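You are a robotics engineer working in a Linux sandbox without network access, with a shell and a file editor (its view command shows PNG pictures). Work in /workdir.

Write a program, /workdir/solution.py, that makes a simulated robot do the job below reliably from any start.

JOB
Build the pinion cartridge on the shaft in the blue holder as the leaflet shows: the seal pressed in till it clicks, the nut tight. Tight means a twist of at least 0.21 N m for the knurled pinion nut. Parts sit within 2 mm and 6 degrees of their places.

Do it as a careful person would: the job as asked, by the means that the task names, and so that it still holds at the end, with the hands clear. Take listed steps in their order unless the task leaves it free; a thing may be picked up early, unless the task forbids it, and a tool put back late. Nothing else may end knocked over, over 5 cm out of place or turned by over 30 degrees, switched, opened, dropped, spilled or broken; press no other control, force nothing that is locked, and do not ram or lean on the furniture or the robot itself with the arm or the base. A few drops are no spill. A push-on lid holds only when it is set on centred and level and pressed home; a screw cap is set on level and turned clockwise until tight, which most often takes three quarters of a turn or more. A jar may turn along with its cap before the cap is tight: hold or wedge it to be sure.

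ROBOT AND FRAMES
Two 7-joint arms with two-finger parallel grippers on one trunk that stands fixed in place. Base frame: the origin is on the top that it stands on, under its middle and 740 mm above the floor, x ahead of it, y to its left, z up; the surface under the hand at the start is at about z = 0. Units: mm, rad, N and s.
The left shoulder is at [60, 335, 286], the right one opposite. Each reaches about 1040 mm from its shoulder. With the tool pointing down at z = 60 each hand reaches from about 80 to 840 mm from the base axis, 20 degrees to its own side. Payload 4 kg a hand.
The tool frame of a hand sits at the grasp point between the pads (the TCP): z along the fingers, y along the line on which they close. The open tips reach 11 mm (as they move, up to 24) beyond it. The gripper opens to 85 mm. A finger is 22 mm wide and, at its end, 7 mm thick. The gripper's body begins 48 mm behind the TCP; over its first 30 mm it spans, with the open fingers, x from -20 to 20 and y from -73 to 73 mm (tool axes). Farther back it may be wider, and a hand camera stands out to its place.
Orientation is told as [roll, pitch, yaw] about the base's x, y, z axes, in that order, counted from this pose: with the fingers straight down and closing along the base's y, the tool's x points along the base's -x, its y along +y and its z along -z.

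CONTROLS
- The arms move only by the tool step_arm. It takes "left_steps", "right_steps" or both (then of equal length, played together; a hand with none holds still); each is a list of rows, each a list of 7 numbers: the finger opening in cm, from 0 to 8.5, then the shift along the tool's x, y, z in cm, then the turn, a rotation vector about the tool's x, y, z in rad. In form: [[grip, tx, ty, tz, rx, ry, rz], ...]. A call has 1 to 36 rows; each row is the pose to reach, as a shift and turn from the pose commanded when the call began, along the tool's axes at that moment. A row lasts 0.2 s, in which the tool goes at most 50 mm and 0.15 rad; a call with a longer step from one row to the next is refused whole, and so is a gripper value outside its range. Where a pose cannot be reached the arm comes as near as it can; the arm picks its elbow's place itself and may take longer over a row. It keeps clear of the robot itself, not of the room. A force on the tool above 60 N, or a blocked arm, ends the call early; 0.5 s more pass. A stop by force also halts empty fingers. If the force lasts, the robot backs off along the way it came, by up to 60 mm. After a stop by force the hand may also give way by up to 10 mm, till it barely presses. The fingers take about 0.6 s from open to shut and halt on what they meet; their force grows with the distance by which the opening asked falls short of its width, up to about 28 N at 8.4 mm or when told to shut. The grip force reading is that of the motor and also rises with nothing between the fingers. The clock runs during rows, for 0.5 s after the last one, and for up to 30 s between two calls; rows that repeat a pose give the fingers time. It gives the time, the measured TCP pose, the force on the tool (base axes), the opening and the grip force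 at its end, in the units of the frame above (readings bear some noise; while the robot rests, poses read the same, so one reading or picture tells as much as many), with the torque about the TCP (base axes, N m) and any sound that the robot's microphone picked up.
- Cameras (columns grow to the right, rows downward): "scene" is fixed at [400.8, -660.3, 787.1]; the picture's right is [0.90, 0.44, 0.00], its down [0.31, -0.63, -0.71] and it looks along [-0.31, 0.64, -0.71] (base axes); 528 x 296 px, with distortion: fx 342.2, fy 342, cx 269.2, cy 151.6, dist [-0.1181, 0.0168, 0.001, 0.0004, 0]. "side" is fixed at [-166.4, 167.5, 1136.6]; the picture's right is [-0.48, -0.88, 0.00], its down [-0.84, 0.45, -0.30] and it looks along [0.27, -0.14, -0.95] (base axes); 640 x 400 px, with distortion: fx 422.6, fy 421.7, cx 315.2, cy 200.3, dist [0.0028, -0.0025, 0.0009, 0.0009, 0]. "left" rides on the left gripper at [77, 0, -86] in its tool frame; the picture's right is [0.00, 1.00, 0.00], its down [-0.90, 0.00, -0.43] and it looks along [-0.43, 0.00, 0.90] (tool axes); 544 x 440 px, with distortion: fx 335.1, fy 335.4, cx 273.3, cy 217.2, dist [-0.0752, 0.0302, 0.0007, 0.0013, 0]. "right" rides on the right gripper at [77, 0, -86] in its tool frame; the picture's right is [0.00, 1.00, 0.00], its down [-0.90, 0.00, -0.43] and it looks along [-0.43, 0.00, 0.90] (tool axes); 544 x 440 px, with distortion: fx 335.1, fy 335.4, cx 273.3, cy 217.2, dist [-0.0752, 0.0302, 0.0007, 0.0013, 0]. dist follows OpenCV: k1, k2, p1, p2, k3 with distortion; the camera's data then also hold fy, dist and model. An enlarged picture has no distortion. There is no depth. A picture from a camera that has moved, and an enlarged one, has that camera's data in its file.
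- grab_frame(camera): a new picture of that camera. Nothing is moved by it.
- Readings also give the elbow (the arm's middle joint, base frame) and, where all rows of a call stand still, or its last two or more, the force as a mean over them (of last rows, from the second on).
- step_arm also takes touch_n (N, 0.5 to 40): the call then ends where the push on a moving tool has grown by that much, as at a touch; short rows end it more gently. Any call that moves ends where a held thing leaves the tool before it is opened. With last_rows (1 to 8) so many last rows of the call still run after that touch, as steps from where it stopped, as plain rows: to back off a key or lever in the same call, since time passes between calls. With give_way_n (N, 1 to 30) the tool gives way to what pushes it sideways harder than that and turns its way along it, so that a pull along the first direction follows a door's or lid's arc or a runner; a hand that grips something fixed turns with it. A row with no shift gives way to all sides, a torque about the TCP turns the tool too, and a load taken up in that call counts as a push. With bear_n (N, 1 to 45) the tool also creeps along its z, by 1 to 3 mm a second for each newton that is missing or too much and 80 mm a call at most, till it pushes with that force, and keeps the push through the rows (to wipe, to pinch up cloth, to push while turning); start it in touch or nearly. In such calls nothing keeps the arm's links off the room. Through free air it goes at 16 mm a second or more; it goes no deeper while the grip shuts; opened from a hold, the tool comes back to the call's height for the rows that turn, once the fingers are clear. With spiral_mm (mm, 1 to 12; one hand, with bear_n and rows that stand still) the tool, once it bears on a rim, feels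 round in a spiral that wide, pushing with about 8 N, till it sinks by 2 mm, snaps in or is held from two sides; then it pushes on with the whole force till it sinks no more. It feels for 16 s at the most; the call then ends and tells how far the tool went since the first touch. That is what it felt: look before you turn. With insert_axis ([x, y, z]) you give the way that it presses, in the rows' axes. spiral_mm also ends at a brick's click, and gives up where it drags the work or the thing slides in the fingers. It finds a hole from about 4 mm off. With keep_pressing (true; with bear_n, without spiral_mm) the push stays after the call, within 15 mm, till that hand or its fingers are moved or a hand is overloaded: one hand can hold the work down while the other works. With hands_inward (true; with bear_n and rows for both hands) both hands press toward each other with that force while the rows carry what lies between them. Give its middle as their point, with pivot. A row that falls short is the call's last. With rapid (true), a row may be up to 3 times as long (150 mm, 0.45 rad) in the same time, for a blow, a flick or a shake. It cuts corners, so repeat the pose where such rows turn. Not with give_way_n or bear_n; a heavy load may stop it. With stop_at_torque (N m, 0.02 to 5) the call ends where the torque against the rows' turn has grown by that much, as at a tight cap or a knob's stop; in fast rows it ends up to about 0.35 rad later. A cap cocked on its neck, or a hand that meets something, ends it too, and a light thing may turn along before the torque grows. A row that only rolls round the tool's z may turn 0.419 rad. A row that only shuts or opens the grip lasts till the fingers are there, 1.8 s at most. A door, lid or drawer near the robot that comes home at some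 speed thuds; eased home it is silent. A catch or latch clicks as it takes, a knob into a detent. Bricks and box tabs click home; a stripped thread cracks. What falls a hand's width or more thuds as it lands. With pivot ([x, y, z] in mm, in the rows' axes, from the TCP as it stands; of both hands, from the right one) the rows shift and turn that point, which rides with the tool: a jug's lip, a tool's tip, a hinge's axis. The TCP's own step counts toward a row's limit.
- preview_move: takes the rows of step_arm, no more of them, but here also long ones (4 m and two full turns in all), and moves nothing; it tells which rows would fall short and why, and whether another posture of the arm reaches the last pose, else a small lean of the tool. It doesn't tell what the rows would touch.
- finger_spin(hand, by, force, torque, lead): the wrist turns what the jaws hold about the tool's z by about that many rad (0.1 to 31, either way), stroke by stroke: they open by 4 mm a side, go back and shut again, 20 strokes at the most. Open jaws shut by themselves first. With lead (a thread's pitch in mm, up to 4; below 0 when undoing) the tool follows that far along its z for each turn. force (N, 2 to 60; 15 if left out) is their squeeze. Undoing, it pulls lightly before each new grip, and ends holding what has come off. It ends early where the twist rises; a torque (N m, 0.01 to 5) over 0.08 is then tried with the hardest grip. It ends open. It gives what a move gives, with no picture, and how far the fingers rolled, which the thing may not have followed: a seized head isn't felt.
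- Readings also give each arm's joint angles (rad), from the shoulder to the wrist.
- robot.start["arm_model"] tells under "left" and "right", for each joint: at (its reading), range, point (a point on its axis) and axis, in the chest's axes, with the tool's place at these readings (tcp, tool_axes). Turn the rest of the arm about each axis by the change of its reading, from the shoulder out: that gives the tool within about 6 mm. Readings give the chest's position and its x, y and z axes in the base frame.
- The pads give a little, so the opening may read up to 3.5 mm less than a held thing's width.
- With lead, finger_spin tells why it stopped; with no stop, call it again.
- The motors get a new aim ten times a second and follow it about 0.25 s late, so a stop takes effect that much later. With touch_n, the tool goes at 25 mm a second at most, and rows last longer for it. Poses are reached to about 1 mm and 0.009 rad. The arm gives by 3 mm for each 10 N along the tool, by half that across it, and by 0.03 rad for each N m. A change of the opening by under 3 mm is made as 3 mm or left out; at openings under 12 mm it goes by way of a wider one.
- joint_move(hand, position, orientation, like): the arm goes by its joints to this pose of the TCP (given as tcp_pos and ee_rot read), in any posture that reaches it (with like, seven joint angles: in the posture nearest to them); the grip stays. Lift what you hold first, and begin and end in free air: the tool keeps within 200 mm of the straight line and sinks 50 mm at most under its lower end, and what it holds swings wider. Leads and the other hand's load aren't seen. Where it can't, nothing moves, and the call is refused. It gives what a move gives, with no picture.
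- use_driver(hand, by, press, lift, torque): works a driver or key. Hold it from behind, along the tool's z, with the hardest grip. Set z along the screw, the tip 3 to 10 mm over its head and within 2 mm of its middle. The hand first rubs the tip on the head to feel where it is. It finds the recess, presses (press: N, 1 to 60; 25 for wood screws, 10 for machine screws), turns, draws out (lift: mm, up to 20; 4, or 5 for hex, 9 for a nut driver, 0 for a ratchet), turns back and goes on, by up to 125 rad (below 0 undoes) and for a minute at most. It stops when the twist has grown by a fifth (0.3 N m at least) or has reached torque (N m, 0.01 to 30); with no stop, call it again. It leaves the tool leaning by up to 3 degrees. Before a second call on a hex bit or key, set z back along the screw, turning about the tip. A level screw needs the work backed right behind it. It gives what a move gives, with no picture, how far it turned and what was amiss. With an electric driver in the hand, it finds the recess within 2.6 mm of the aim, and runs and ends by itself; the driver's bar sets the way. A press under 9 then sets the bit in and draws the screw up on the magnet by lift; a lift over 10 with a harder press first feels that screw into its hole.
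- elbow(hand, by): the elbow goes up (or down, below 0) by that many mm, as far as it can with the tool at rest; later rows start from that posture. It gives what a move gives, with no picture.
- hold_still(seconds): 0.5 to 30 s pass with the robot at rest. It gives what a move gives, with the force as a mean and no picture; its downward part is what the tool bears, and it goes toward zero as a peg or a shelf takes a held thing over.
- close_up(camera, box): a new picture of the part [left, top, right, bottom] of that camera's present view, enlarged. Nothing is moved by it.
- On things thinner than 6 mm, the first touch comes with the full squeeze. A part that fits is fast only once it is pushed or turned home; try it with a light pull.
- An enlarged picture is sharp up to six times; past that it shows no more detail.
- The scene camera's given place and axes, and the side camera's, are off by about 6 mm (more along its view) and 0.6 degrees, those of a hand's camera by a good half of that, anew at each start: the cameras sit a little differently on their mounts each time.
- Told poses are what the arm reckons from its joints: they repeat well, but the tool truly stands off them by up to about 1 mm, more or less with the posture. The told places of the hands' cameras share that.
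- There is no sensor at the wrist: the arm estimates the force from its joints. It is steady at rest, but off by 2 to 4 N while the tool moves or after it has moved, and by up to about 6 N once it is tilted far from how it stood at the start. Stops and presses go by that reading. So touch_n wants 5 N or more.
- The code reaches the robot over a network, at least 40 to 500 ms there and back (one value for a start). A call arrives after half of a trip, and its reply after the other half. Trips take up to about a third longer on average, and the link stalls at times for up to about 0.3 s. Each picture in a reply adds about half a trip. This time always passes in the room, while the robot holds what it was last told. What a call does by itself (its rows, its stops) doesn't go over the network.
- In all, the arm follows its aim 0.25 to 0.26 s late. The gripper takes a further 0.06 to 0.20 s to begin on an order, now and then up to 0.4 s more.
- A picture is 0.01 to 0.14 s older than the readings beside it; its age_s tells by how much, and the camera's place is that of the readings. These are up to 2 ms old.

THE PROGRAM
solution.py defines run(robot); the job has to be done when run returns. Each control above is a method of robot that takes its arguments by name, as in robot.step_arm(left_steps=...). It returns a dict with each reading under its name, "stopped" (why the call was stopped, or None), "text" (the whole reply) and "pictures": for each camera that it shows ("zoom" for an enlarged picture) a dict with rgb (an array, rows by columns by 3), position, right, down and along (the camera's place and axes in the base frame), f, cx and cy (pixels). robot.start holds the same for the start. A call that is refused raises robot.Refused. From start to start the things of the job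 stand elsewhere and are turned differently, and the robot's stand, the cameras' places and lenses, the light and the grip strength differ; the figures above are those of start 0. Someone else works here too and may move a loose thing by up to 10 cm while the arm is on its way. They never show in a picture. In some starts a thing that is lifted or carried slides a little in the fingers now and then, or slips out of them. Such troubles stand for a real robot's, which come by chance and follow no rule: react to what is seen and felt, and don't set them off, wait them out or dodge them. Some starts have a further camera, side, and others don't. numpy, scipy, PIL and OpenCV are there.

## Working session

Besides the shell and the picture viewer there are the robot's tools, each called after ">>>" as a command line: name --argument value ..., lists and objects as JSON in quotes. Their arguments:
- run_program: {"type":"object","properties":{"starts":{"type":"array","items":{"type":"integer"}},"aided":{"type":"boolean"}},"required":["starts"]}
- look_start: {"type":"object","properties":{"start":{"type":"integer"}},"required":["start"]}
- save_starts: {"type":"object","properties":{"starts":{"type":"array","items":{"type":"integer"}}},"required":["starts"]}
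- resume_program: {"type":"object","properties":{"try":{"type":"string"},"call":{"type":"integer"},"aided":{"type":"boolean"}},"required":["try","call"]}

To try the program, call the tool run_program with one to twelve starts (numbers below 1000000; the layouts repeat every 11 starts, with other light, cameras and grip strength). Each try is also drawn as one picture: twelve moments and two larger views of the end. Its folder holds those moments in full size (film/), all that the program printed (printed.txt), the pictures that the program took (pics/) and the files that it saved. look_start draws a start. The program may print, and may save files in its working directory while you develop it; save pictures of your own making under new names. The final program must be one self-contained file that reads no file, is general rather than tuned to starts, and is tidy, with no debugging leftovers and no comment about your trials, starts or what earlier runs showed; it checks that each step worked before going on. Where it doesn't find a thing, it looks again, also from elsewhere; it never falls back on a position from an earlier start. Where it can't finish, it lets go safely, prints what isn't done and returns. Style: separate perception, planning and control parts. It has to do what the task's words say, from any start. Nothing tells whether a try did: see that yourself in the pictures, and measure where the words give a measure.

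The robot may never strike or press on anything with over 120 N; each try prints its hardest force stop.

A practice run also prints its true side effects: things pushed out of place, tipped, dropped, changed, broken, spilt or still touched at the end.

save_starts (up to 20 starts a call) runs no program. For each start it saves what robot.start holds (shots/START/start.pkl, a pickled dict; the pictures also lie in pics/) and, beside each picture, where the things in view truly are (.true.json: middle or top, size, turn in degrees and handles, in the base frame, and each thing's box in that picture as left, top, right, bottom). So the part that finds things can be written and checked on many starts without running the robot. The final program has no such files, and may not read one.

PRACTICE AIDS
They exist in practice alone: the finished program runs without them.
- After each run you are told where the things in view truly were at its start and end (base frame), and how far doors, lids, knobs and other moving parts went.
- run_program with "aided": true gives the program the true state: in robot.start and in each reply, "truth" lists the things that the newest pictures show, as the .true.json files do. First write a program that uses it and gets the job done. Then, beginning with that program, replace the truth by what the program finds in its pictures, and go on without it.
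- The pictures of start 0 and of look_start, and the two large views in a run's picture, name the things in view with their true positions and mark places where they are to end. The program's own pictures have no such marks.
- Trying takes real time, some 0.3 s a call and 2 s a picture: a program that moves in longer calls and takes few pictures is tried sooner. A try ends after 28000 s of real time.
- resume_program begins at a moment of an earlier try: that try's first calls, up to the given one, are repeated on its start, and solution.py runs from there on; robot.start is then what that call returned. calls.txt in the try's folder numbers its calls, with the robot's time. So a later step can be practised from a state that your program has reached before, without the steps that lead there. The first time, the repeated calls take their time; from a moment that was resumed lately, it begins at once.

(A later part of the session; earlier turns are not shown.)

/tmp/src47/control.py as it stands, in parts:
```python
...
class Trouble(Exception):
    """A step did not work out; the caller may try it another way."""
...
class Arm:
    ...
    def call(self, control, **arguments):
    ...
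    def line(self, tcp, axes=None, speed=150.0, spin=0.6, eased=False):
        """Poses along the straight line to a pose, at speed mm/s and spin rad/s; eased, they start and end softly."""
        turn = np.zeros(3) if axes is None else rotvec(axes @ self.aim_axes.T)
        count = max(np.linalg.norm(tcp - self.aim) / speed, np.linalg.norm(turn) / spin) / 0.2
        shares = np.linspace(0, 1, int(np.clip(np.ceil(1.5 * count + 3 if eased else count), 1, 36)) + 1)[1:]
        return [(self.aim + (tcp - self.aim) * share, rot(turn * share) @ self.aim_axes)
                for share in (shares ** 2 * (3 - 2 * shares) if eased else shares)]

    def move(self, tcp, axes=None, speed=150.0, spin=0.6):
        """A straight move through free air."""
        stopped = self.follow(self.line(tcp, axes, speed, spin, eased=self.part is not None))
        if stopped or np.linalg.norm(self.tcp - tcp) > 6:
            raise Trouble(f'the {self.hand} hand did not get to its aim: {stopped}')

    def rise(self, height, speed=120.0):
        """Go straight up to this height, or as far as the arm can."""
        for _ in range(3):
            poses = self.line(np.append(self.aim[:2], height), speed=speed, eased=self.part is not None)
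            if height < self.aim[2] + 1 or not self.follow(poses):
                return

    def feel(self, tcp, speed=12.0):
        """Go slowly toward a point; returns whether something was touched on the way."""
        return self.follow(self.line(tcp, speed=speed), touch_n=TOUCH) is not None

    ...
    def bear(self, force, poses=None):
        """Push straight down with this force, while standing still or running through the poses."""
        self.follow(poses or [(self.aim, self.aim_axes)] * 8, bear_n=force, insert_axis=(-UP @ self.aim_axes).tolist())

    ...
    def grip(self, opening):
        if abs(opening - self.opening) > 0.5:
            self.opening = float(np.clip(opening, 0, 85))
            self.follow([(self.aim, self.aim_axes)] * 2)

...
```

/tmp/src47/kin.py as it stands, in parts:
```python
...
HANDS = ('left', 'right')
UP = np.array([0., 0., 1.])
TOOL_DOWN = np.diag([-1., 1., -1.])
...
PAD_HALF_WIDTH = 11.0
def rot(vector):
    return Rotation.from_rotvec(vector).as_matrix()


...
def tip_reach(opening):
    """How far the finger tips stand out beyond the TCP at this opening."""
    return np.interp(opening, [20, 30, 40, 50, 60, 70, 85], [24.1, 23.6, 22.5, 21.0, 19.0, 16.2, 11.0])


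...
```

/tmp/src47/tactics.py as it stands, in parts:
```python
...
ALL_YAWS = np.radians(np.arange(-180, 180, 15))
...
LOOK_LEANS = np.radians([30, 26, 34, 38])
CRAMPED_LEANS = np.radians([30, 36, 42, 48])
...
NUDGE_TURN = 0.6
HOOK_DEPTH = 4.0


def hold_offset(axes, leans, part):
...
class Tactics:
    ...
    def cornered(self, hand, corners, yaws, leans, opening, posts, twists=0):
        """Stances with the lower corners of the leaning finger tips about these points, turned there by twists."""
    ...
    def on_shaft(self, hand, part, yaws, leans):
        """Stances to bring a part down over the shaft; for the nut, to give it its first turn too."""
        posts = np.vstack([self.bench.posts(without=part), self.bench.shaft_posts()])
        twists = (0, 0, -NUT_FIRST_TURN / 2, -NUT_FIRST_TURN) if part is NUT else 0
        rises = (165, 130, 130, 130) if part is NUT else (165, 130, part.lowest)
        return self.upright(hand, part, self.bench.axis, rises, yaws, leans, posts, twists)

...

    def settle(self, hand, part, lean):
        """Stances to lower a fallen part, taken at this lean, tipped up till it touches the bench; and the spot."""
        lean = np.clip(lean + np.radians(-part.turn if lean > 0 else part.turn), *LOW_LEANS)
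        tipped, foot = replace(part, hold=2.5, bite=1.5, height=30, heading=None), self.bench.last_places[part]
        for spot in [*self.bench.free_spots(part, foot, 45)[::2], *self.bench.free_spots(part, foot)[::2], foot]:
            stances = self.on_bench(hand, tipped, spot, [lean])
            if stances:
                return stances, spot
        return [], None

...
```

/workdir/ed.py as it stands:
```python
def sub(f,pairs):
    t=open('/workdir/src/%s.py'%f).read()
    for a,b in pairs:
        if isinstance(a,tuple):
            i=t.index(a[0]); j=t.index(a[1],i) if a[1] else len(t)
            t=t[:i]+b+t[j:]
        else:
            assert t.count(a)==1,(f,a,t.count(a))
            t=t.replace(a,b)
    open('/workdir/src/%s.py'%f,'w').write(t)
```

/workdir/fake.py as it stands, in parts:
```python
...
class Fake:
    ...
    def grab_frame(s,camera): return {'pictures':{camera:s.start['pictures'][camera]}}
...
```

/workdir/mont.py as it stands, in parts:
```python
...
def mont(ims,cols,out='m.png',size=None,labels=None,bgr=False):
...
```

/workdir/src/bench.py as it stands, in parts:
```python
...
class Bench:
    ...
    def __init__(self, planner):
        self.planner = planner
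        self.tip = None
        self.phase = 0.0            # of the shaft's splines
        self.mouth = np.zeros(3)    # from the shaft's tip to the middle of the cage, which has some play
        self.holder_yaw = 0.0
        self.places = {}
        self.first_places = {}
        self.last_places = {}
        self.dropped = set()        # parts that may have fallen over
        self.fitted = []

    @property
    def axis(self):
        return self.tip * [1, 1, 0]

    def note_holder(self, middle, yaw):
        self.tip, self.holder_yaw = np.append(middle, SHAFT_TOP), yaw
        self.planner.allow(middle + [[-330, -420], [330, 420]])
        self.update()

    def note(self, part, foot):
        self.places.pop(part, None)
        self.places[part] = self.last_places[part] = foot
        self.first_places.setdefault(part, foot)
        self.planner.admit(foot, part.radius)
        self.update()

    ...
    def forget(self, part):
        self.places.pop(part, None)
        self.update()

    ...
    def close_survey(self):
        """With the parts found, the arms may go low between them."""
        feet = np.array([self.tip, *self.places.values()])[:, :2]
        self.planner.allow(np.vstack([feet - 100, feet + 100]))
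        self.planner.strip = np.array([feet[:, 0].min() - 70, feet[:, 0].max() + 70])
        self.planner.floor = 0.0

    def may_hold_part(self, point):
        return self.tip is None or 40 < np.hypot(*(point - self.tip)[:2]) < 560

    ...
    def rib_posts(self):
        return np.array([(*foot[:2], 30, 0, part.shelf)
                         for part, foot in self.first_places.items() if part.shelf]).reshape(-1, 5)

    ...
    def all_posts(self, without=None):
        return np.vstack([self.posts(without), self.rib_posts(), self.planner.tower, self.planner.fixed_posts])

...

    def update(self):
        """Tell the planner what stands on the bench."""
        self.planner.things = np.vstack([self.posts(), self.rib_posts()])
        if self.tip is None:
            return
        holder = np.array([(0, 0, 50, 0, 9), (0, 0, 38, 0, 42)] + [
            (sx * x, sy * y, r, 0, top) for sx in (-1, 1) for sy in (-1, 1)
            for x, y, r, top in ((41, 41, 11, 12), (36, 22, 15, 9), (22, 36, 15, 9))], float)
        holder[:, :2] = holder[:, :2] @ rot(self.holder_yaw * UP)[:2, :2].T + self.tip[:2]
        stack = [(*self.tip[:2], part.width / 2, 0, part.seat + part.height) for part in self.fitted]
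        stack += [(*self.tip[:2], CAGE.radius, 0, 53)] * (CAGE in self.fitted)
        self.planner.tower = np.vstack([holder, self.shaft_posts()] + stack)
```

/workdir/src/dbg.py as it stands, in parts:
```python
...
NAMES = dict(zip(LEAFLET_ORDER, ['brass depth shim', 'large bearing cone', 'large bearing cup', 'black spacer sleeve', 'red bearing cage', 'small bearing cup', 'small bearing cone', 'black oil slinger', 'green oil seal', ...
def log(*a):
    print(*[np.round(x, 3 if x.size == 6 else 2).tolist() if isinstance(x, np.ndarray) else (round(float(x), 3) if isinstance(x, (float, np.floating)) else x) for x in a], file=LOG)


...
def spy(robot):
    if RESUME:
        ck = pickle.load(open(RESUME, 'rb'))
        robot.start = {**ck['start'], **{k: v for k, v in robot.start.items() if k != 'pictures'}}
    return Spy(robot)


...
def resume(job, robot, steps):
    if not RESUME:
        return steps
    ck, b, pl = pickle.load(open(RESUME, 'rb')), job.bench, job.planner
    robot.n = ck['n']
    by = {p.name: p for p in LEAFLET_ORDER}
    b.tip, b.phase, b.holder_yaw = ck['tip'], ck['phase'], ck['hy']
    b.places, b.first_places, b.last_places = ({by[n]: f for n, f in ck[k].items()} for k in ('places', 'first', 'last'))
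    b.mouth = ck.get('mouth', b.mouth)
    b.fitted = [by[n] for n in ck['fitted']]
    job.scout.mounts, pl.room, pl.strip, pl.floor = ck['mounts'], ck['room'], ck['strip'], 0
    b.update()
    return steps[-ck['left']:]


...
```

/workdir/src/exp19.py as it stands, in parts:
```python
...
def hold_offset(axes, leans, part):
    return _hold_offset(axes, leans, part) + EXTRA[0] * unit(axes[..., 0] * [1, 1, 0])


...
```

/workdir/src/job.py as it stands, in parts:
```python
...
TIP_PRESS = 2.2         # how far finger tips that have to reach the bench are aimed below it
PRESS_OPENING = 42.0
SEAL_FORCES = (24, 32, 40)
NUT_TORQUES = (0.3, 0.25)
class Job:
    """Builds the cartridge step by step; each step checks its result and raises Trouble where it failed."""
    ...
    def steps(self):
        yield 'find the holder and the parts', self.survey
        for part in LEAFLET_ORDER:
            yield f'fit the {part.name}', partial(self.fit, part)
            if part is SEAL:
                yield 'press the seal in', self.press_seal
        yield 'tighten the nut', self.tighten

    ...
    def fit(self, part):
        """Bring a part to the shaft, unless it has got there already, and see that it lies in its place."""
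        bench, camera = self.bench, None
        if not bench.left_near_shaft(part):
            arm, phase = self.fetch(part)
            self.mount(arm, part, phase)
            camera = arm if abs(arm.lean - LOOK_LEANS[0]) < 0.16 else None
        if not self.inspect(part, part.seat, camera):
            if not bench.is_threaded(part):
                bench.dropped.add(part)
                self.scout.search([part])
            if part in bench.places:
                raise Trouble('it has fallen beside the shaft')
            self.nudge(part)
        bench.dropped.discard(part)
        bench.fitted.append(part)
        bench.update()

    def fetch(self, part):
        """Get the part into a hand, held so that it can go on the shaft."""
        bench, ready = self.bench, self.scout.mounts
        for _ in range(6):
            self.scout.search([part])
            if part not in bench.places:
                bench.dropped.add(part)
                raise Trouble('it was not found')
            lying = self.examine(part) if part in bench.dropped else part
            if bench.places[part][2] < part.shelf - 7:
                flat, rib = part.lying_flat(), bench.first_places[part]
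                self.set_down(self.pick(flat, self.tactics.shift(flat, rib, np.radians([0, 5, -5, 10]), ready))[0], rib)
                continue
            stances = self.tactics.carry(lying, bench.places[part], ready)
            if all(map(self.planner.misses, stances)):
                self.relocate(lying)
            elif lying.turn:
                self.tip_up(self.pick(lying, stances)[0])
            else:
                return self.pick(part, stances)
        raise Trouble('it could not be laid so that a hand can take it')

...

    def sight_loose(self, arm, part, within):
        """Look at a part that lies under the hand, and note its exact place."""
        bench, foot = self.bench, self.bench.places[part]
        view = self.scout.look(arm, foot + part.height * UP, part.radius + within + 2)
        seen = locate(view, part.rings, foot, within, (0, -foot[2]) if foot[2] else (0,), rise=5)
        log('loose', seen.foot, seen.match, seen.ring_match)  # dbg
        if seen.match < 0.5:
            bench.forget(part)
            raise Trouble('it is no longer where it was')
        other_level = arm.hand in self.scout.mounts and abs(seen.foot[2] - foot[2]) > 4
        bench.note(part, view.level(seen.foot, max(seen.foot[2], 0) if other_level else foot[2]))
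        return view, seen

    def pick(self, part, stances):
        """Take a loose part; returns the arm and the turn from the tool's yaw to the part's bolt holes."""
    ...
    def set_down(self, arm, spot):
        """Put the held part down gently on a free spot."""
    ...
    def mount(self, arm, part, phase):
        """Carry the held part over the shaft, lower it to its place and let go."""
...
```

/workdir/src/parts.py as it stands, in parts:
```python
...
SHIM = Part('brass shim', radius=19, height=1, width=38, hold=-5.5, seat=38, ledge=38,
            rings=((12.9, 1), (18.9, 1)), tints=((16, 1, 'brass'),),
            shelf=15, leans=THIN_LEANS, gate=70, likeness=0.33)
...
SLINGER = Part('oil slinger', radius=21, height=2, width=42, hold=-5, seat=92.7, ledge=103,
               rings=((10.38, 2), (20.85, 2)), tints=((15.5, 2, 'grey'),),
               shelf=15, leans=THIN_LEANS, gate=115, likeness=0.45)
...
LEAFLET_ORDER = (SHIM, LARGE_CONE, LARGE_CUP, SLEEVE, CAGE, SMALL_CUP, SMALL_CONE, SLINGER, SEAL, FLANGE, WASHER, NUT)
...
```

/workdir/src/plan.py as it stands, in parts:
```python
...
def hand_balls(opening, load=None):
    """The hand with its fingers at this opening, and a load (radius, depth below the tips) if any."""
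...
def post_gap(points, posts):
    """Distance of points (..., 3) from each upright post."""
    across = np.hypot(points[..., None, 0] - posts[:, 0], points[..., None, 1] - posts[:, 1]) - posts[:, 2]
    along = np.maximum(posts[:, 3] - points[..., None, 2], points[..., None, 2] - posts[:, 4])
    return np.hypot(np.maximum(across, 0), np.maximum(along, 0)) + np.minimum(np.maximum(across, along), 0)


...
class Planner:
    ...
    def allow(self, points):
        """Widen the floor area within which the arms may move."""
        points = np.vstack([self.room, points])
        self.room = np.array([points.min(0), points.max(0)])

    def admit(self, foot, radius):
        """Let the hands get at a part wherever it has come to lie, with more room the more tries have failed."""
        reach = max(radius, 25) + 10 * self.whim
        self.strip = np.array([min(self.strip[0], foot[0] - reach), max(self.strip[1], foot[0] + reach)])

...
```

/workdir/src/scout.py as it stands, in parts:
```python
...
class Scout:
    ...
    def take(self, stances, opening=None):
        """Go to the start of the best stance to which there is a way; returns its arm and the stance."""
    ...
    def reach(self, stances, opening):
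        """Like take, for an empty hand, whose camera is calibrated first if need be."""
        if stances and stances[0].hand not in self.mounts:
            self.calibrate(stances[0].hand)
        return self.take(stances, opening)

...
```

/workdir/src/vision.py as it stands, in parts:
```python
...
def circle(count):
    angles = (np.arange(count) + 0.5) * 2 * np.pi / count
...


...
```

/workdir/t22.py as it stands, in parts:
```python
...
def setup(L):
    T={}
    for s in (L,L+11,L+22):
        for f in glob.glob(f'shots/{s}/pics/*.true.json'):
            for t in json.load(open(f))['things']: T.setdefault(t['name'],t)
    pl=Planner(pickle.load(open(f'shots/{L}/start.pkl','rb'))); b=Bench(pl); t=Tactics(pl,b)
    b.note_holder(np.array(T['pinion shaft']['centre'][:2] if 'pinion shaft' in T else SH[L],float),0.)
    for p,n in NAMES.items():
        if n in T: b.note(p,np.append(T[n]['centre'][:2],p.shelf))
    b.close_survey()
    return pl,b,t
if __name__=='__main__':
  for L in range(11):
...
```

>>> resume_program --try "048_start1003" --call 23 --aided true

```text
start 1003: the program ran to its end; ended at 229 s after 157 calls; force stops 0; side effects: none; picture: runs/051_start1003/film.png
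truly, at the start (base frame, mm): brass depth shim middle [223.0, -292.0, 16.0], turned 81.0 degrees; large bearing cone middle [250.0, -22.0, 8.0], turned 69.0 degrees; large bearing cup middle [138.0, -144.0, 7.0], turned 74.0 degrees; black spacer sleeve middle [52.0, -219.0, 11.0], turned 116.0 degrees; red bearing cage middle [-5.0, -131.0, 30.0], turned 99.0 degrees; small bearing cup middle [113.0, 74.0, 6.0], turned 93.0 degrees; small bearing cone middle [163.0, 234.0, 8.0], turned 112.0 degrees; black oil slinger middle [233.0, -230.0, 16.0], turned 81.0 degrees; splined drive flange middle [-16.0, 129.0, 13.0], turned 100.0 degrees; pinion washer middle [241.0, -173.0, 17.0], turned 81.0 degrees; green oil seal middle [222.0, 143.0, 6.0], turned 98.0 degrees; knurled pinion nut middle [315.0, 121.0, 8.0], turned 66.0 degrees; pinion shaft middle [120.0, -20.0, 70.0], turned 90.0 degrees; shim board middle [233.0, -230.0, 8.0], turned 81.0 degrees
truly, at the end (base frame, mm): brass depth shim middle [354.0, -131.0, 1.0], turned 100.0 degrees; large bearing cone middle [250.0, -22.0, 8.0], turned 69.0 degrees; large bearing cup middle [138.0, -144.0, 7.0], turned 74.0 degrees; black spacer sleeve middle [52.0, -219.0, 11.0], turned 116.0 degrees; red bearing cage middle [-5.0, -131.0, 30.0], turned 99.0 degrees; small bearing cup middle [113.0, 74.0, 6.0], turned 93.0 degrees; small bearing cone middle [163.0, 234.0, 8.0], turned 112.0 degrees; black oil slinger middle [350.0, -73.0, 1.0], turned 95.0 degrees; splined drive flange middle [-16.0, 129.0, 13.0], turned 100.0 degrees; pinion washer middle [241.0, -173.0, 17.0], turned 81.0 degrees; green oil seal middle [222.0, 143.0, 6.0], turned 98.0 degrees; knurled pinion nut middle [315.0, 121.0, 8.0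], turned 66.0 degrees; shim board middle [233.0, -230.0, 8.0], turned 81.0 degrees; pinion shaft middle [120.0, -20.0, 70.0], turned 90.0 degrees
brass shim seen [ 310.2 -128.9    0. ] touch True 0.4 [ 1.  -0.1  2.4]
slid [-1.2 -1.7  0.1] [-2.6  1.9 11.8] None
now [ 343.7 -130.    -0. ] [344.0, -130.0, 1.0] 0
brass shim seen [ 343.8 -130.3   -0. ] touch True 0.3 [1.1 0.7 3.4]
slid [-1.4 -1.5  0.2] [-2.5  0.6  9.9] None
now [ 354.6 -130.6    0. ] [355.0, -130.0, 1.0] 0
brass shim seen [ 354.7 -130.3    0. ] touch True 0.2 [0.4 1.6 4. ]
slid [-1.3 -1.4  0. ] [-2.7  2.  10.4] None
now [ 356.  -130.6    0. ] [356.0, -130.0, 1.0] 0
brass shim seen [ 356.1 -130.6    0. ] touch True 0.2 [ 0.6 -0.7  4.2]
slid [-0.7 -0.7  0. ] [-1.4  0.   9.5] None
now [ 356.1 -130.8    0. ] [356.0, -131.0, 1.0] 0
held 33.3 [-4.8 -0.   1.5] [-0.1864949   1.52628022] 0.8241739 [352.0, -130.0, 57.0] 6
no arm can get there
oil slinger seen [309.8 -70.2   0. ] touch True -0.6 [0.  2.8 4.4]
slid [-0.7 -0.7 -0.6] [-3.8  5.3 10.3] None
now [342.4 -71.   -0. ] [343.0, -71.0, 1.0] 0
oil slinger seen [342.5 -71.1  -0. ] touch True -0.7 [-1.1  0.5  2.5]
slid [-1.3 -1.4 -0.8] [-4.  -1.5 10.3] None
now [353.5 -71.6   0. ] [354.0, -71.0, 1.0] 0
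oil slinger seen [353.6 -71.4   0. ] touch True -0.4 [-1.   1.9  3.9]
slid [-1.5 -1.7 -0.9] [-2.5  1.3  8.9] None
now [354.9 -71.5   0. ] [355.0, -71.0, 1.0] 0
oil slinger seen [354.9 -71.5   0. ] touch True -0.7 [-1.   1.1  4.6]
slid [-0.9 -1.6 -0.9] [-2.3 -0.2  9.9] None
now [356.6 -71.1   0. ] [357.0, -71.0, 1.0] 0
the fingers closed to 24 mm, which is not its width
```

```bash
cd /workdir && cat > src/exp20.py <<'E'
from job import *
EDGE = 360.0


def slide(job, arm, part, d, y):
    b, T = job.bench, job.scout.robot.truth
    for _ in range(5):
        foot = b.places[part]
        if abs(foot[0] - EDGE + d) < 0.6:
            return
        goal = np.array([EDGE - d if foot[0] > EDGE - 15 else EDGE - 6, y, 0])
        corners = np.array([foot + 40 * UP, foot, goal, goal + 40 * UP]) + part.height * UP - (2, 0, 0)
        arm, stance = job.scout.take(job.tactics.cornered(arm.hand, corners, [np.pi], LOOK_LEANS, 27, b.all_posts(without=part)), 27)
        arm.move(stance.points[1] + 6 * UP)
        arm.feel(stance.points[1] - 4 * UP)
        for _ in range(4):
            view, seen = job.sight_loose(arm, part, 14)
            left = goal - b.places[part]
            print('  left', left.round(1), end='')
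            if abs(left[0]) < 0.4:
                break
            arm.bear(6, arm.line(arm.aim + left * [1, 0, 0], speed=20, eased=True))
            b.note(part, goal)
        arm.move(arm.aim + 40 * UP, speed=60)
        job.sight_loose(arm, part, 14)
        print(' now', b.places[part].round(1), T[NAMES[part]]['centre'], T[NAMES[part]]['tilt'])


def run(robot):
    robot = spy(robot)
    job = Job(robot)
    resume(job, robot, list(job.steps()))
    b, pl, T = job.bench, job.planner, robot.truth
    pl.strip[1] = 450
    for part, y in ((SHIM, -130), (SLINGER, -70)):
        arm, _ = job.fetch(part)
        spot = np.array([335., y, 0])
        job.set_down(arm, spot + 8 * UP)
        b.note(part, spot)
        for d, lean in ((1.5, 30), (1.5, 2), (1.5, 45), (3, 2), (3, 45)):
            try:
                slide(job, arm, part, d, y)
                foot, lean = b.places[part], np.radians(lean)
                axes = rot(np.pi * UP) @ TOOL_DOWN @ rot([0, lean, 0])
                tcp = np.array([EDGE + 0.3, foot[1], 0]) + 11 * axes[:, 0] - (tip_reach(part.width) - 7) * axes[:, 2]
                arm.grip(part.opening)
                arm.move(tcp + 40 * UP + (4, 0, 0), axes)
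                arm.move(tcp + (4, 0, 0), speed=40)
                touched = arm.feel(tcp - (3, 0, 0), speed=5)
                off = arm.tcp - tcp
                arm.grip(part.width - 18)
                w = arm.width
                arm.move(arm.aim + 30 * UP + (2, 0, 0), speed=30)
                arm.call('hold_still', seconds=3)
                robot.grab_frame(camera=arm.hand)
                print(part.name, 'd', round(EDGE - foot[0], 1), 'lean', round(np.degrees(lean)), touched, off.round(1), 'w', w, arm.width, T[NAMES[part]]['centre'], T[NAMES[part]]['tilt'])
                if T[NAMES[part]]['centre'][2] < -20:
                    break
                if T[NAMES[part]]['centre'][2] > 10:
                    arm.move(arm.aim - (25, 0, 0))
                    arm.move(arm.aim - 22 * UP)
                    arm.grip(part.opening)
                    arm.move(arm.aim + 30 * UP)
                    robot.grab_frame(camera=arm.hand)
                arm.grip(part.opening)
                b.note(part, np.array([*T[NAMES[part]]['centre'][:2], 0.]))
            except Trouble as t:
                print(t)
                break
E
python3 build.py dbg /workdir/runs/048_start1003/ck_13.pk exp20
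```

```text
(no output)
```

>>> resume_program --try "048_start1003" --call 23 --aided true

```text
start 1003: the program ran to its end; ended at 541 s after 451 calls; force stops 0; side effects: pc slinger on the floor; picture: runs/052_start1003/film.png
truly, at the start (base frame, mm): brass depth shim middle [223.0, -292.0, 16.0], turned 81.0 degrees; large bearing cone middle [250.0, -22.0, 8.0], turned 69.0 degrees; large bearing cup middle [138.0, -144.0, 7.0], turned 74.0 degrees; black spacer sleeve middle [52.0, -219.0, 11.0], turned 116.0 degrees; red bearing cage middle [-5.0, -131.0, 30.0], turned 99.0 degrees; small bearing cup middle [113.0, 74.0, 6.0], turned 93.0 degrees; small bearing cone middle [163.0, 234.0, 8.0], turned 112.0 degrees; black oil slinger middle [233.0, -230.0, 16.0], turned 81.0 degrees; splined drive flange middle [-16.0, 129.0, 13.0], turned 100.0 degrees; pinion washer middle [241.0, -173.0, 17.0], turned 81.0 degrees; green oil seal middle [222.0, 143.0, 6.0], turned 98.0 degrees; knurled pinion nut middle [315.0, 121.0, 8.0], turned 66.0 degrees; pinion shaft middle [120.0, -20.0, 70.0], turned 90.0 degrees; shim board middle [233.0, -230.0, 8.0], turned 81.0 degrees
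truly, at the end (base frame, mm): brass depth shim middle [334.0, -129.0, 1.0], turned 106.0 degrees; large bearing cone middle [250.0, -22.0, 8.0], turned 69.0 degrees; large bearing cup middle [138.0, -144.0, 7.0], turned 74.0 degrees; black spacer sleeve middle [52.0, -219.0, 11.0], turned 116.0 degrees; red bearing cage middle [-5.0, -131.0, 30.0], turned 99.0 degrees; small bearing cup middle [113.0, 74.0, 6.0], turned 93.0 degrees; small bearing cone middle [163.0, 234.0, 8.0], turned 112.0 degrees; black oil slinger middle [-20.0, 320.0, -739.0], turned 116.0 degrees; splined drive flange middle [-16.0, 129.0, 13.0], turned 100.0 degrees; pinion washer middle [241.0, -173.0, 17.0], turned 81.0 degrees; green oil seal middle [222.0, 143.0, 6.0], turned 98.0 degrees; knurled pinion nut middle [315.0, 121.0, 8.0], turned 66.0 degrees; shim board middle [233.0, -230.0, 8.0], turned 81.0 degrees; pinion shaft middle [120.0, -20.0, 70.0], turned 90.0 degrees
0. ]  left [0.3 0.1 0. ] now [ 353.8 -130.     0. ] [354.0, -130.0, 1.0] 0
  left [ 4.7 -0.1  0. ]  left [1.5 0.4 0. ]  left [0.1 0.4 0. ] now [ 358.5 -130.1    0. ] [359.0, -130.0, 1.0] 0
brass shim d 1.5 lean 2 False [-0.3  0.3 -1.8] w 36.7 36.7 [359.0, -130.0, 30.0] 1
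  left [20.4 -0.4  0. ]  left [ 5.  -0.2  0. ]  left [ 1.1 -0.5  0. ]  left [ 0.1 -0.5  0. ] now [ 353.8 -129.4    0. ] [354.0, -129.0, 1.0] 0
  left [ 4.5 -0.8  0. ]  left [ 1.4 -0.6  0. ]  left [-0.1 -0.4  0. ] now [ 358.4 -129.5    0. ] [359.0, -129.0, 1.0] 0
brass shim d 1.6 lean 45 True [ 1.   0.4 -1.3] w 36.7 36.7 [362.0, -129.0, 30.0] 1
  left [17.7 -0.3  0. ]  left [4.  0.5 0. ]  left [1.  0.6 0. ]  left [-0.2  0.3  0. ] now [ 353.9 -130.4    0. ] [354.0, -130.0, 1.0] 0
  left [2.9 0.4 0. ]  left [1.3 0.1 0. ]  left [0.3 0.2 0. ] now [ 356.8 -130.     0. ] [357.0, -130.0, 1.0] 0
brass shim d 3.2 lean 2 False [-0.3 -0.3 -1. ] w 36.4 36.4 [357.0, -130.0, 30.0] 0
  left [22.6  0.1  0. ]  left [ 6.7 -0.4  0. ]  left [ 2.4 -0.4  0. ]  left [ 0.8 -0.6  0. ] now [ 354.6 -129.5    0. ] [355.0, -129.0, 1.0] 0
  left [ 2.4 -0.2  0. ]  left [1.7 0.1 0. ]  left [0.1 0.1 0. ] now [ 357. -130.    0.] [357.0, -130.0, 1.0] 0
brass shim d 3.0 lean 45 False [-0.2  0.2 -0.4] w 36.4 36.4 [359.0, -130.0, 29.0] 0
  left [18.8  0.1  0. ]  left [ 5.8 -0.4  0. ]  left [ 1.2 -0.4  0. ]  left [-0.  -0.1  0. ] now [353.9 -69.6   0. ] [354.0, -70.0, 1.0] 0
  left [ 4.7 -0.1  0. ]  left [ 1.5 -0.2  0. ]  left [ 0.3 -0.3  0. ] now [358.3 -69.8   0. ] [358.0, -70.0, 1.0] 0
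oil slinger d 1.7 lean 30 False [ 0.3  0.4 -1.2] w 40.8 40.8 [358.0, -70.0, 29.0] 0
  left [20.7 -0.5  0. ]  left [ 5.2 -0.1  0. ]  left [ 1.8 -0.1  0. ]  left [-0.  -0.4  0. ] now [353.9 -70.1   0. ] [354.0, -70.0, 1.0] 0
  left [4.2 0.1 0. ]  left [1.7 0.2 0. ]  left [1.3 0.5 0. ]  left [-0.6  0.4  0. ] now [358.7 -70.2   0. ] [359.0, -70.0, 1.0] 0
oil slinger d 1.3 lean 2 False [-0.5 -0.3 -1.8] w 40.5 40.5 [359.0, -70.0, 30.0] 1
  left [20.   0.5  0. ]  left [6.  0.9 0. ]  left [1.2 1.  0. ]  left [0.2 1.  0. ] now [354.  -70.9   0. ] [354.0, -71.0, 1.0] 0
  left [4.2 1.  0. ]  left [2.9 1.3 0. ]  left [1.9 1.2 0. ]  left [0.8 1.4 0. ] now [357.5 -71.6   0. ] [358.0, -72.0, 1.0] 0
  left [0.5 1.7 0. ]  left [0.4 1.7 0. ] now [358.1 -71.8   0. ] [358.0, -72.0, 1.0] 0
oil slinger d 1.9 lean 45 True [ 0.7 -0.1 -0.7] w 40.5 40.5 [360.0, -72.0, 30.0] 0
  left [18.6  2.1  0. ]  left [10.   2.4  0. ]  left [2.6 2.9 0. ]it is no longer where it was
```

```bash
cd /workdir && grep -n "take failed" runs/051_start1003/log.txt | head -3; python3 - <<'E'
from ed import sub
sub('parts',[('''    @property
    def side_view(self):''','''    def overhanging(self):
        """A thin part as it is taken at the bench's edge: by the sides of the pads, which reach down past that edge."""
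        return replace(self, hold=-10, bite=-5, leans=(38,))

    @property
    def side_view(self):''')])
sub('bench',[('''        self.holder_yaw = 0.0
''','''        self.holder_yaw = 0.0
        self.outward = 0.0          # the way along x to the bench's front edge
        self.edge = 0.0             # x of that edge: a guess till it has been felt
'''),
('''        self.planner.floor = 0.0
''','''        self.planner.floor = 0.0
        self.outward = np.sign(self.rib_posts()[:, 0].mean() - self.tip[0])     # the shim board lies in front
        self.edge = feet[(self.outward * feet[:, 0]).argmax(), 0] + 80 * self.outward
'''),
('''    def update(self):''','''    def by_edge(self, y, inside):
        return np.array([self.edge - inside * self.outward, y, 0.0])

    def lanes(self):
        """Places along the edge, as far as the parts are laid out."""
        ys = [foot[1] for foot in self.first_places.values()]
        return np.arange(min(ys), max(ys), 20)

    def strokes(self, part, goal):
        """What it costs to slide a part to the goal, and the stops for the first stroke, the best first."""
        xs = np.arange(30, np.abs(self.planner.strip - self.edge).max(), 20)
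        spots = np.array([self.places[part], goal, *(self.by_edge(y, x) for x in xs for y in self.lanes())]) * [1, 1, 0]
        posts = self.all_posts(without=part)
        room = post_gap(spots + UP, posts) - part.radius
        # The part must not touch anything, and the hand wants more room beside what is tall.
        toll = 1 + np.exp((6 - room) / 3).sum(1) + np.exp((np.minimum(posts[:, 4], 60) - room) / 15).sum(1)
        lengths = np.linalg.norm(spots[:, None] - spots, axis=-1)
        steps = np.where(lengths < 46, 20 + lengths * (toll[:, None] + toll), np.inf)
        onward = dijkstra(steps, indices=1)
        total = np.where(onward < onward[0], steps[0] + onward, np.inf)
        return onward[0], spots[np.argsort(total)[:min(np.isfinite(total).sum(), 6)]]

    def update(self):''')])
sub('tactics',[('''HOOK_DEPTH = 4.0
''','''HOOK_DEPTH = 4.0
SLIDE_OPENING = 27.0
'''),
('''    def settle(self, hand, part, lean):''','''    def at_edge(self, hand, part, foot, shifts=0):
        """Stances to take an overhanging part: above it, round it, and then shifted inward by so many mm."""
        yaws, outward = [np.pi * (self.bench.outward > 0)], self.bench.outward
        places = foot + np.array([(0, 0, 55), (0, 0, 0), (-outward * shifts, 0, 0)])
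        self.planner.admit(foot, 70)
        self.planner.allow(foot[:2] + [[-100], [100]])

        def waypoints(axes, leans):
            return places + hold_offset(axes, leans, part), axes
        return self.planner.stances(hand, yaws, np.radians(part.leans), waypoints, hand_balls(part.opening),
                                    self.bench.all_posts(without=part))

    def feel_for_edge(self, part, ready):
        """Stances to feel for the bench's edge, where a part can well be slid to and be taken to the shaft from."""
        bench, part = self.bench, part.overhanging()
        hands = [hand for hand in HANDS if self.on_shaft(hand, part, ALL_YAWS, np.radians(part.leans))]
        stances = []
        for y in bench.lanes():
            found = [stance for hand in hands for stance in self.at_edge(hand, part, bench.by_edge(y, -50), 100)[:1]]
            way = found and bench.strokes(part, bench.by_edge(y, 25))[0] / 200
            stances += [replace(stance, cost=stance.cost + way + (stance.hand not in ready)) for stance in found]
        return stances

    def stroke(self, part, stop, hands, yaws=ALL_YAWS):
        """Stances that press both finger tips on a flat part and slide it to this stop."""
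        foot = self.bench.places[part]
        corners = np.array([foot + 40 * UP, foot, stop, stop + 40 * UP]) + part.height * UP
        posts = self.bench.all_posts(without=part)
        return [stance for hand in hands
                for stance in self.cornered(hand, corners, yaws, CRAMPED_LEANS, SLIDE_OPENING, posts)]

    def settle(self, hand, part, lean):''')])
sub('job',[('''            if bench.places[part][2] < part.shelf - 7:
''','''            if bench.places[part][2] < part.shelf - 4:
                if part.height < LEAST_PINCH:
                    return self.pick_at_edge(part)
'''),
('''PRESS_OPENING = 42.0
''','''LEAST_PINCH = 3.0       # the finger tips ride over a thinner part that lies on the bench
PRESS_OPENING = 42.0
'''),
('''            self.mount(arm, part, phase)
''','''            self.mount(arm, arm.part, phase)
'''),
('''    def sight_loose(self, arm, part, within):''','''    def feel_edge(self, part):
        """Find the bench's front edge with the sides of the fingers; returns the stance that felt it."""
        bench = self.bench
        arm, stance = self.scout.reach(self.tactics.feel_for_edge(part, self.scout.mounts), part.opening)
        on_top = arm.feel(stance.points[1], speed=22)
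        if on_top or not arm.feel(stance.points[2], speed=15):
            bench.edge += bench.outward * (60 if on_top else -60)
            raise Trouble("the bench's edge is not where it was expected")
        side = arm.tcp - PAD_HALF_WIDTH * arm.axes[:, 0]
        bench.edge = side[0] - side[2] * arm.axes[0, 2] / arm.axes[2, 2]
        log('EDGE', bench.edge, arm.hand, arm.tcp)  # dbg
        arm.rise(stance.points[0][2])
        return stance

    def slide(self, part, stop, stances):
        """Press both finger tips on a flat part and draw it toward the stop; it lags a little behind them."""
        bench, planned = self.bench, self.bench.places[part]
        arm, stance = self.scout.reach(stances, SLIDE_OPENING)
        self.sight_loose(arm, part, 14)
        top = stance.points[1] + bench.places[part] - planned
        arm.move(top + 6 * UP)
        arm.feel(top - 5 * UP)
        arm.bear(8, arm.line(np.append(stance.points[2][:2], arm.aim[2]), speed=30, eased=True))
        arm.move(stance.points[3], speed=60)
        bench.note(part, stop)
        self.sight_loose(arm, part, 14)
        log('SLID', arm.hand, stance.yaw, stop, bench.places[part])  # dbg

    def pick_at_edge(self, part):
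        """Slide a part that is too thin to be pinched till almost half of it overhangs the bench, and take it there."""
        bench, felt = self.bench, self.feel_edge(part)
        lane = felt.points[0][1]
        for _ in range(25):
            foot = bench.places[part]
            inside = (bench.edge - foot[0]) * bench.outward
            if inside < 2.8 and abs(foot[1] - lane) < 15:
                return self.pick(part.overhanging(), self.tactics.at_edge(felt.hand, part.overhanging(), foot))
            if inside < 40 and abs(foot[1] - lane) < 15:
                stop = bench.by_edge(foot[1], 1.4)
                stances = self.tactics.stroke(part, stop, [felt.hand], [felt.yaw])
            else:
                options = ((stop, self.tactics.stroke(part, stop, self.scout.mounts))
                           for stop in bench.strokes(part, bench.by_edge(lane, 25))[1])
                stop, stances = next((option for option in options if option[1]), (None, []))
            self.slide(part, stop, stances)
        raise Trouble("it did not get to the bench's edge")

    def sight_loose(self, arm, part, within):''')])
sub('dbg',[("    job.scout.mounts, pl.room","    b.close_survey()\n    job.scout.mounts, pl.room")])
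E
cat > t60.py <<'E'
from t22 import *
import cv2
from multiprocessing import Pool
def one(L):
    rng=np.random.default_rng(L); out=[]; im=np.full((700,1000,3),255,np.uint8)
    for trial in range(4):
        pl,b,t=setup(L); part=(SHIM,SLINGER)[trial%2]
        px=lambda p:(int(500-(p[1]-b.tip[1])),int(350-(p[0]-b.tip[0])))
        for q in LEAFLET_ORDER[:LEAFLET_ORDER.index(part)]: b.forget(q); b.fitted.append(q)
        b.update()
        while True:
            foot=(b.first_places[part]+rng.random()*(b.axis-b.first_places[part])+rng.normal(0,45,3))*[1,1,0]
            if post_gap(foot+UP,b.all_posts(without=part)).min()>part.radius: break
        b.note(part,foot); t0=time.time()
        if trial==0:
            for p in b.all_posts(): cv2.circle(im,px(p),int(p[2]),(120,120,120),1)
        st=t.feel_for_edge(part,{'left','right'})
        if not st: out.append('noedge'); continue
        felt=min(st,key=pl.effort); lane=felt.points[0][1]; t1=time.time()-t0
        b.edge=b.tip[0]+240*b.outward; res='loop'; cv2.line(im,px((b.edge,-2000)),px((b.edge,2000)),(0,0,0))
        col=((0,160,255),(255,0,0))[trial%2]
        for k in range(25):
            foot=b.places[part]; inside=(b.edge-foot[0])*b.outward; cv2.circle(im,px(foot),int(part.radius),col,1)
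            if inside<2.8 and abs(foot[1]-lane)<15:
                res='ok' if t.at_edge(felt.hand,part.overhanging(),foot) else 'nogrip'; break
            if inside<40 and abs(foot[1]-lane)<15:
                stop=b.by_edge(foot[1],1.4); stances=t.stroke(part,stop,[felt.hand],[felt.yaw])
            else:
                options=((stop,t.stroke(part,stop,HANDS)) for stop in b.strokes(part,b.by_edge(lane,25))[1])
                stop,stances=next((o for o in options if o[1]),(None,[]))
            if not stances: res='stuck'; cv2.circle(im,px(foot),6,(0,0,255),-1); break
            b.note(part,foot+0.87*(stop-foot) if np.linalg.norm(stop-foot)>5 else stop)
        out.append(f'{res}{k}{felt.hand[0]}({t1:.0f}s,{time.time()-t0:.0f}s)')
    cv2.putText(im,str(L),(10,40),0,1.2,(0,0,0),2)
    print(L,*out,flush=True); return im
if __name__=='__main__':
    from mont import mont
    mont(Pool(2).map(one,range(11),1),3,size=(600,420),bgr=True)
E
python3 t60.py
```

```text
1 ok12l(1s,5s) ok7l(1s,2s) ok13l(1s,5s) ok12r(0s,3s)
2 ok13l(1s,8s) ok6l(1s,4s) ok6l(1s,4s) ok10l(2s,7s)
3 ok13l(1s,7s) ok3r(2s,3s) ok11l(2s,8s) ok7r(2s,7s)
0 loop24l(1s,16s) loop24l(1s,16s) loop24l(1s,16s) loop24l(1s,17s)
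5 ok3l(1s,2s) ok15l(1s,8s) ok16l(1s,7s) ok13l(1s,8s)
6 ok8r(1s,6s) ok7r(1s,5s) stuck3l(1s,4s) stuck1l(1s,3s)
4 ok4l(1s,1s) loop24r(1s,11s) loop24r(1s,23s) loop24r(0s,11s)
7 ok8l(1s,5s) ok9l(1s,6s) ok11l(2s,9s) ok14l(2s,11s)
8 ok17l(2s,11s) ok13r(2s,10s) ok17l(2s,12s) ok17r(2s,12s)
9 ok12r(1s,9s) ok5l(1s,3s) ok13r(1s,8s) ok15r(1s,7s)
10 ok8l(2s,7s) ok9l(2s,6s) ok10l(1s,8s) ok6l(2s,6s)
```

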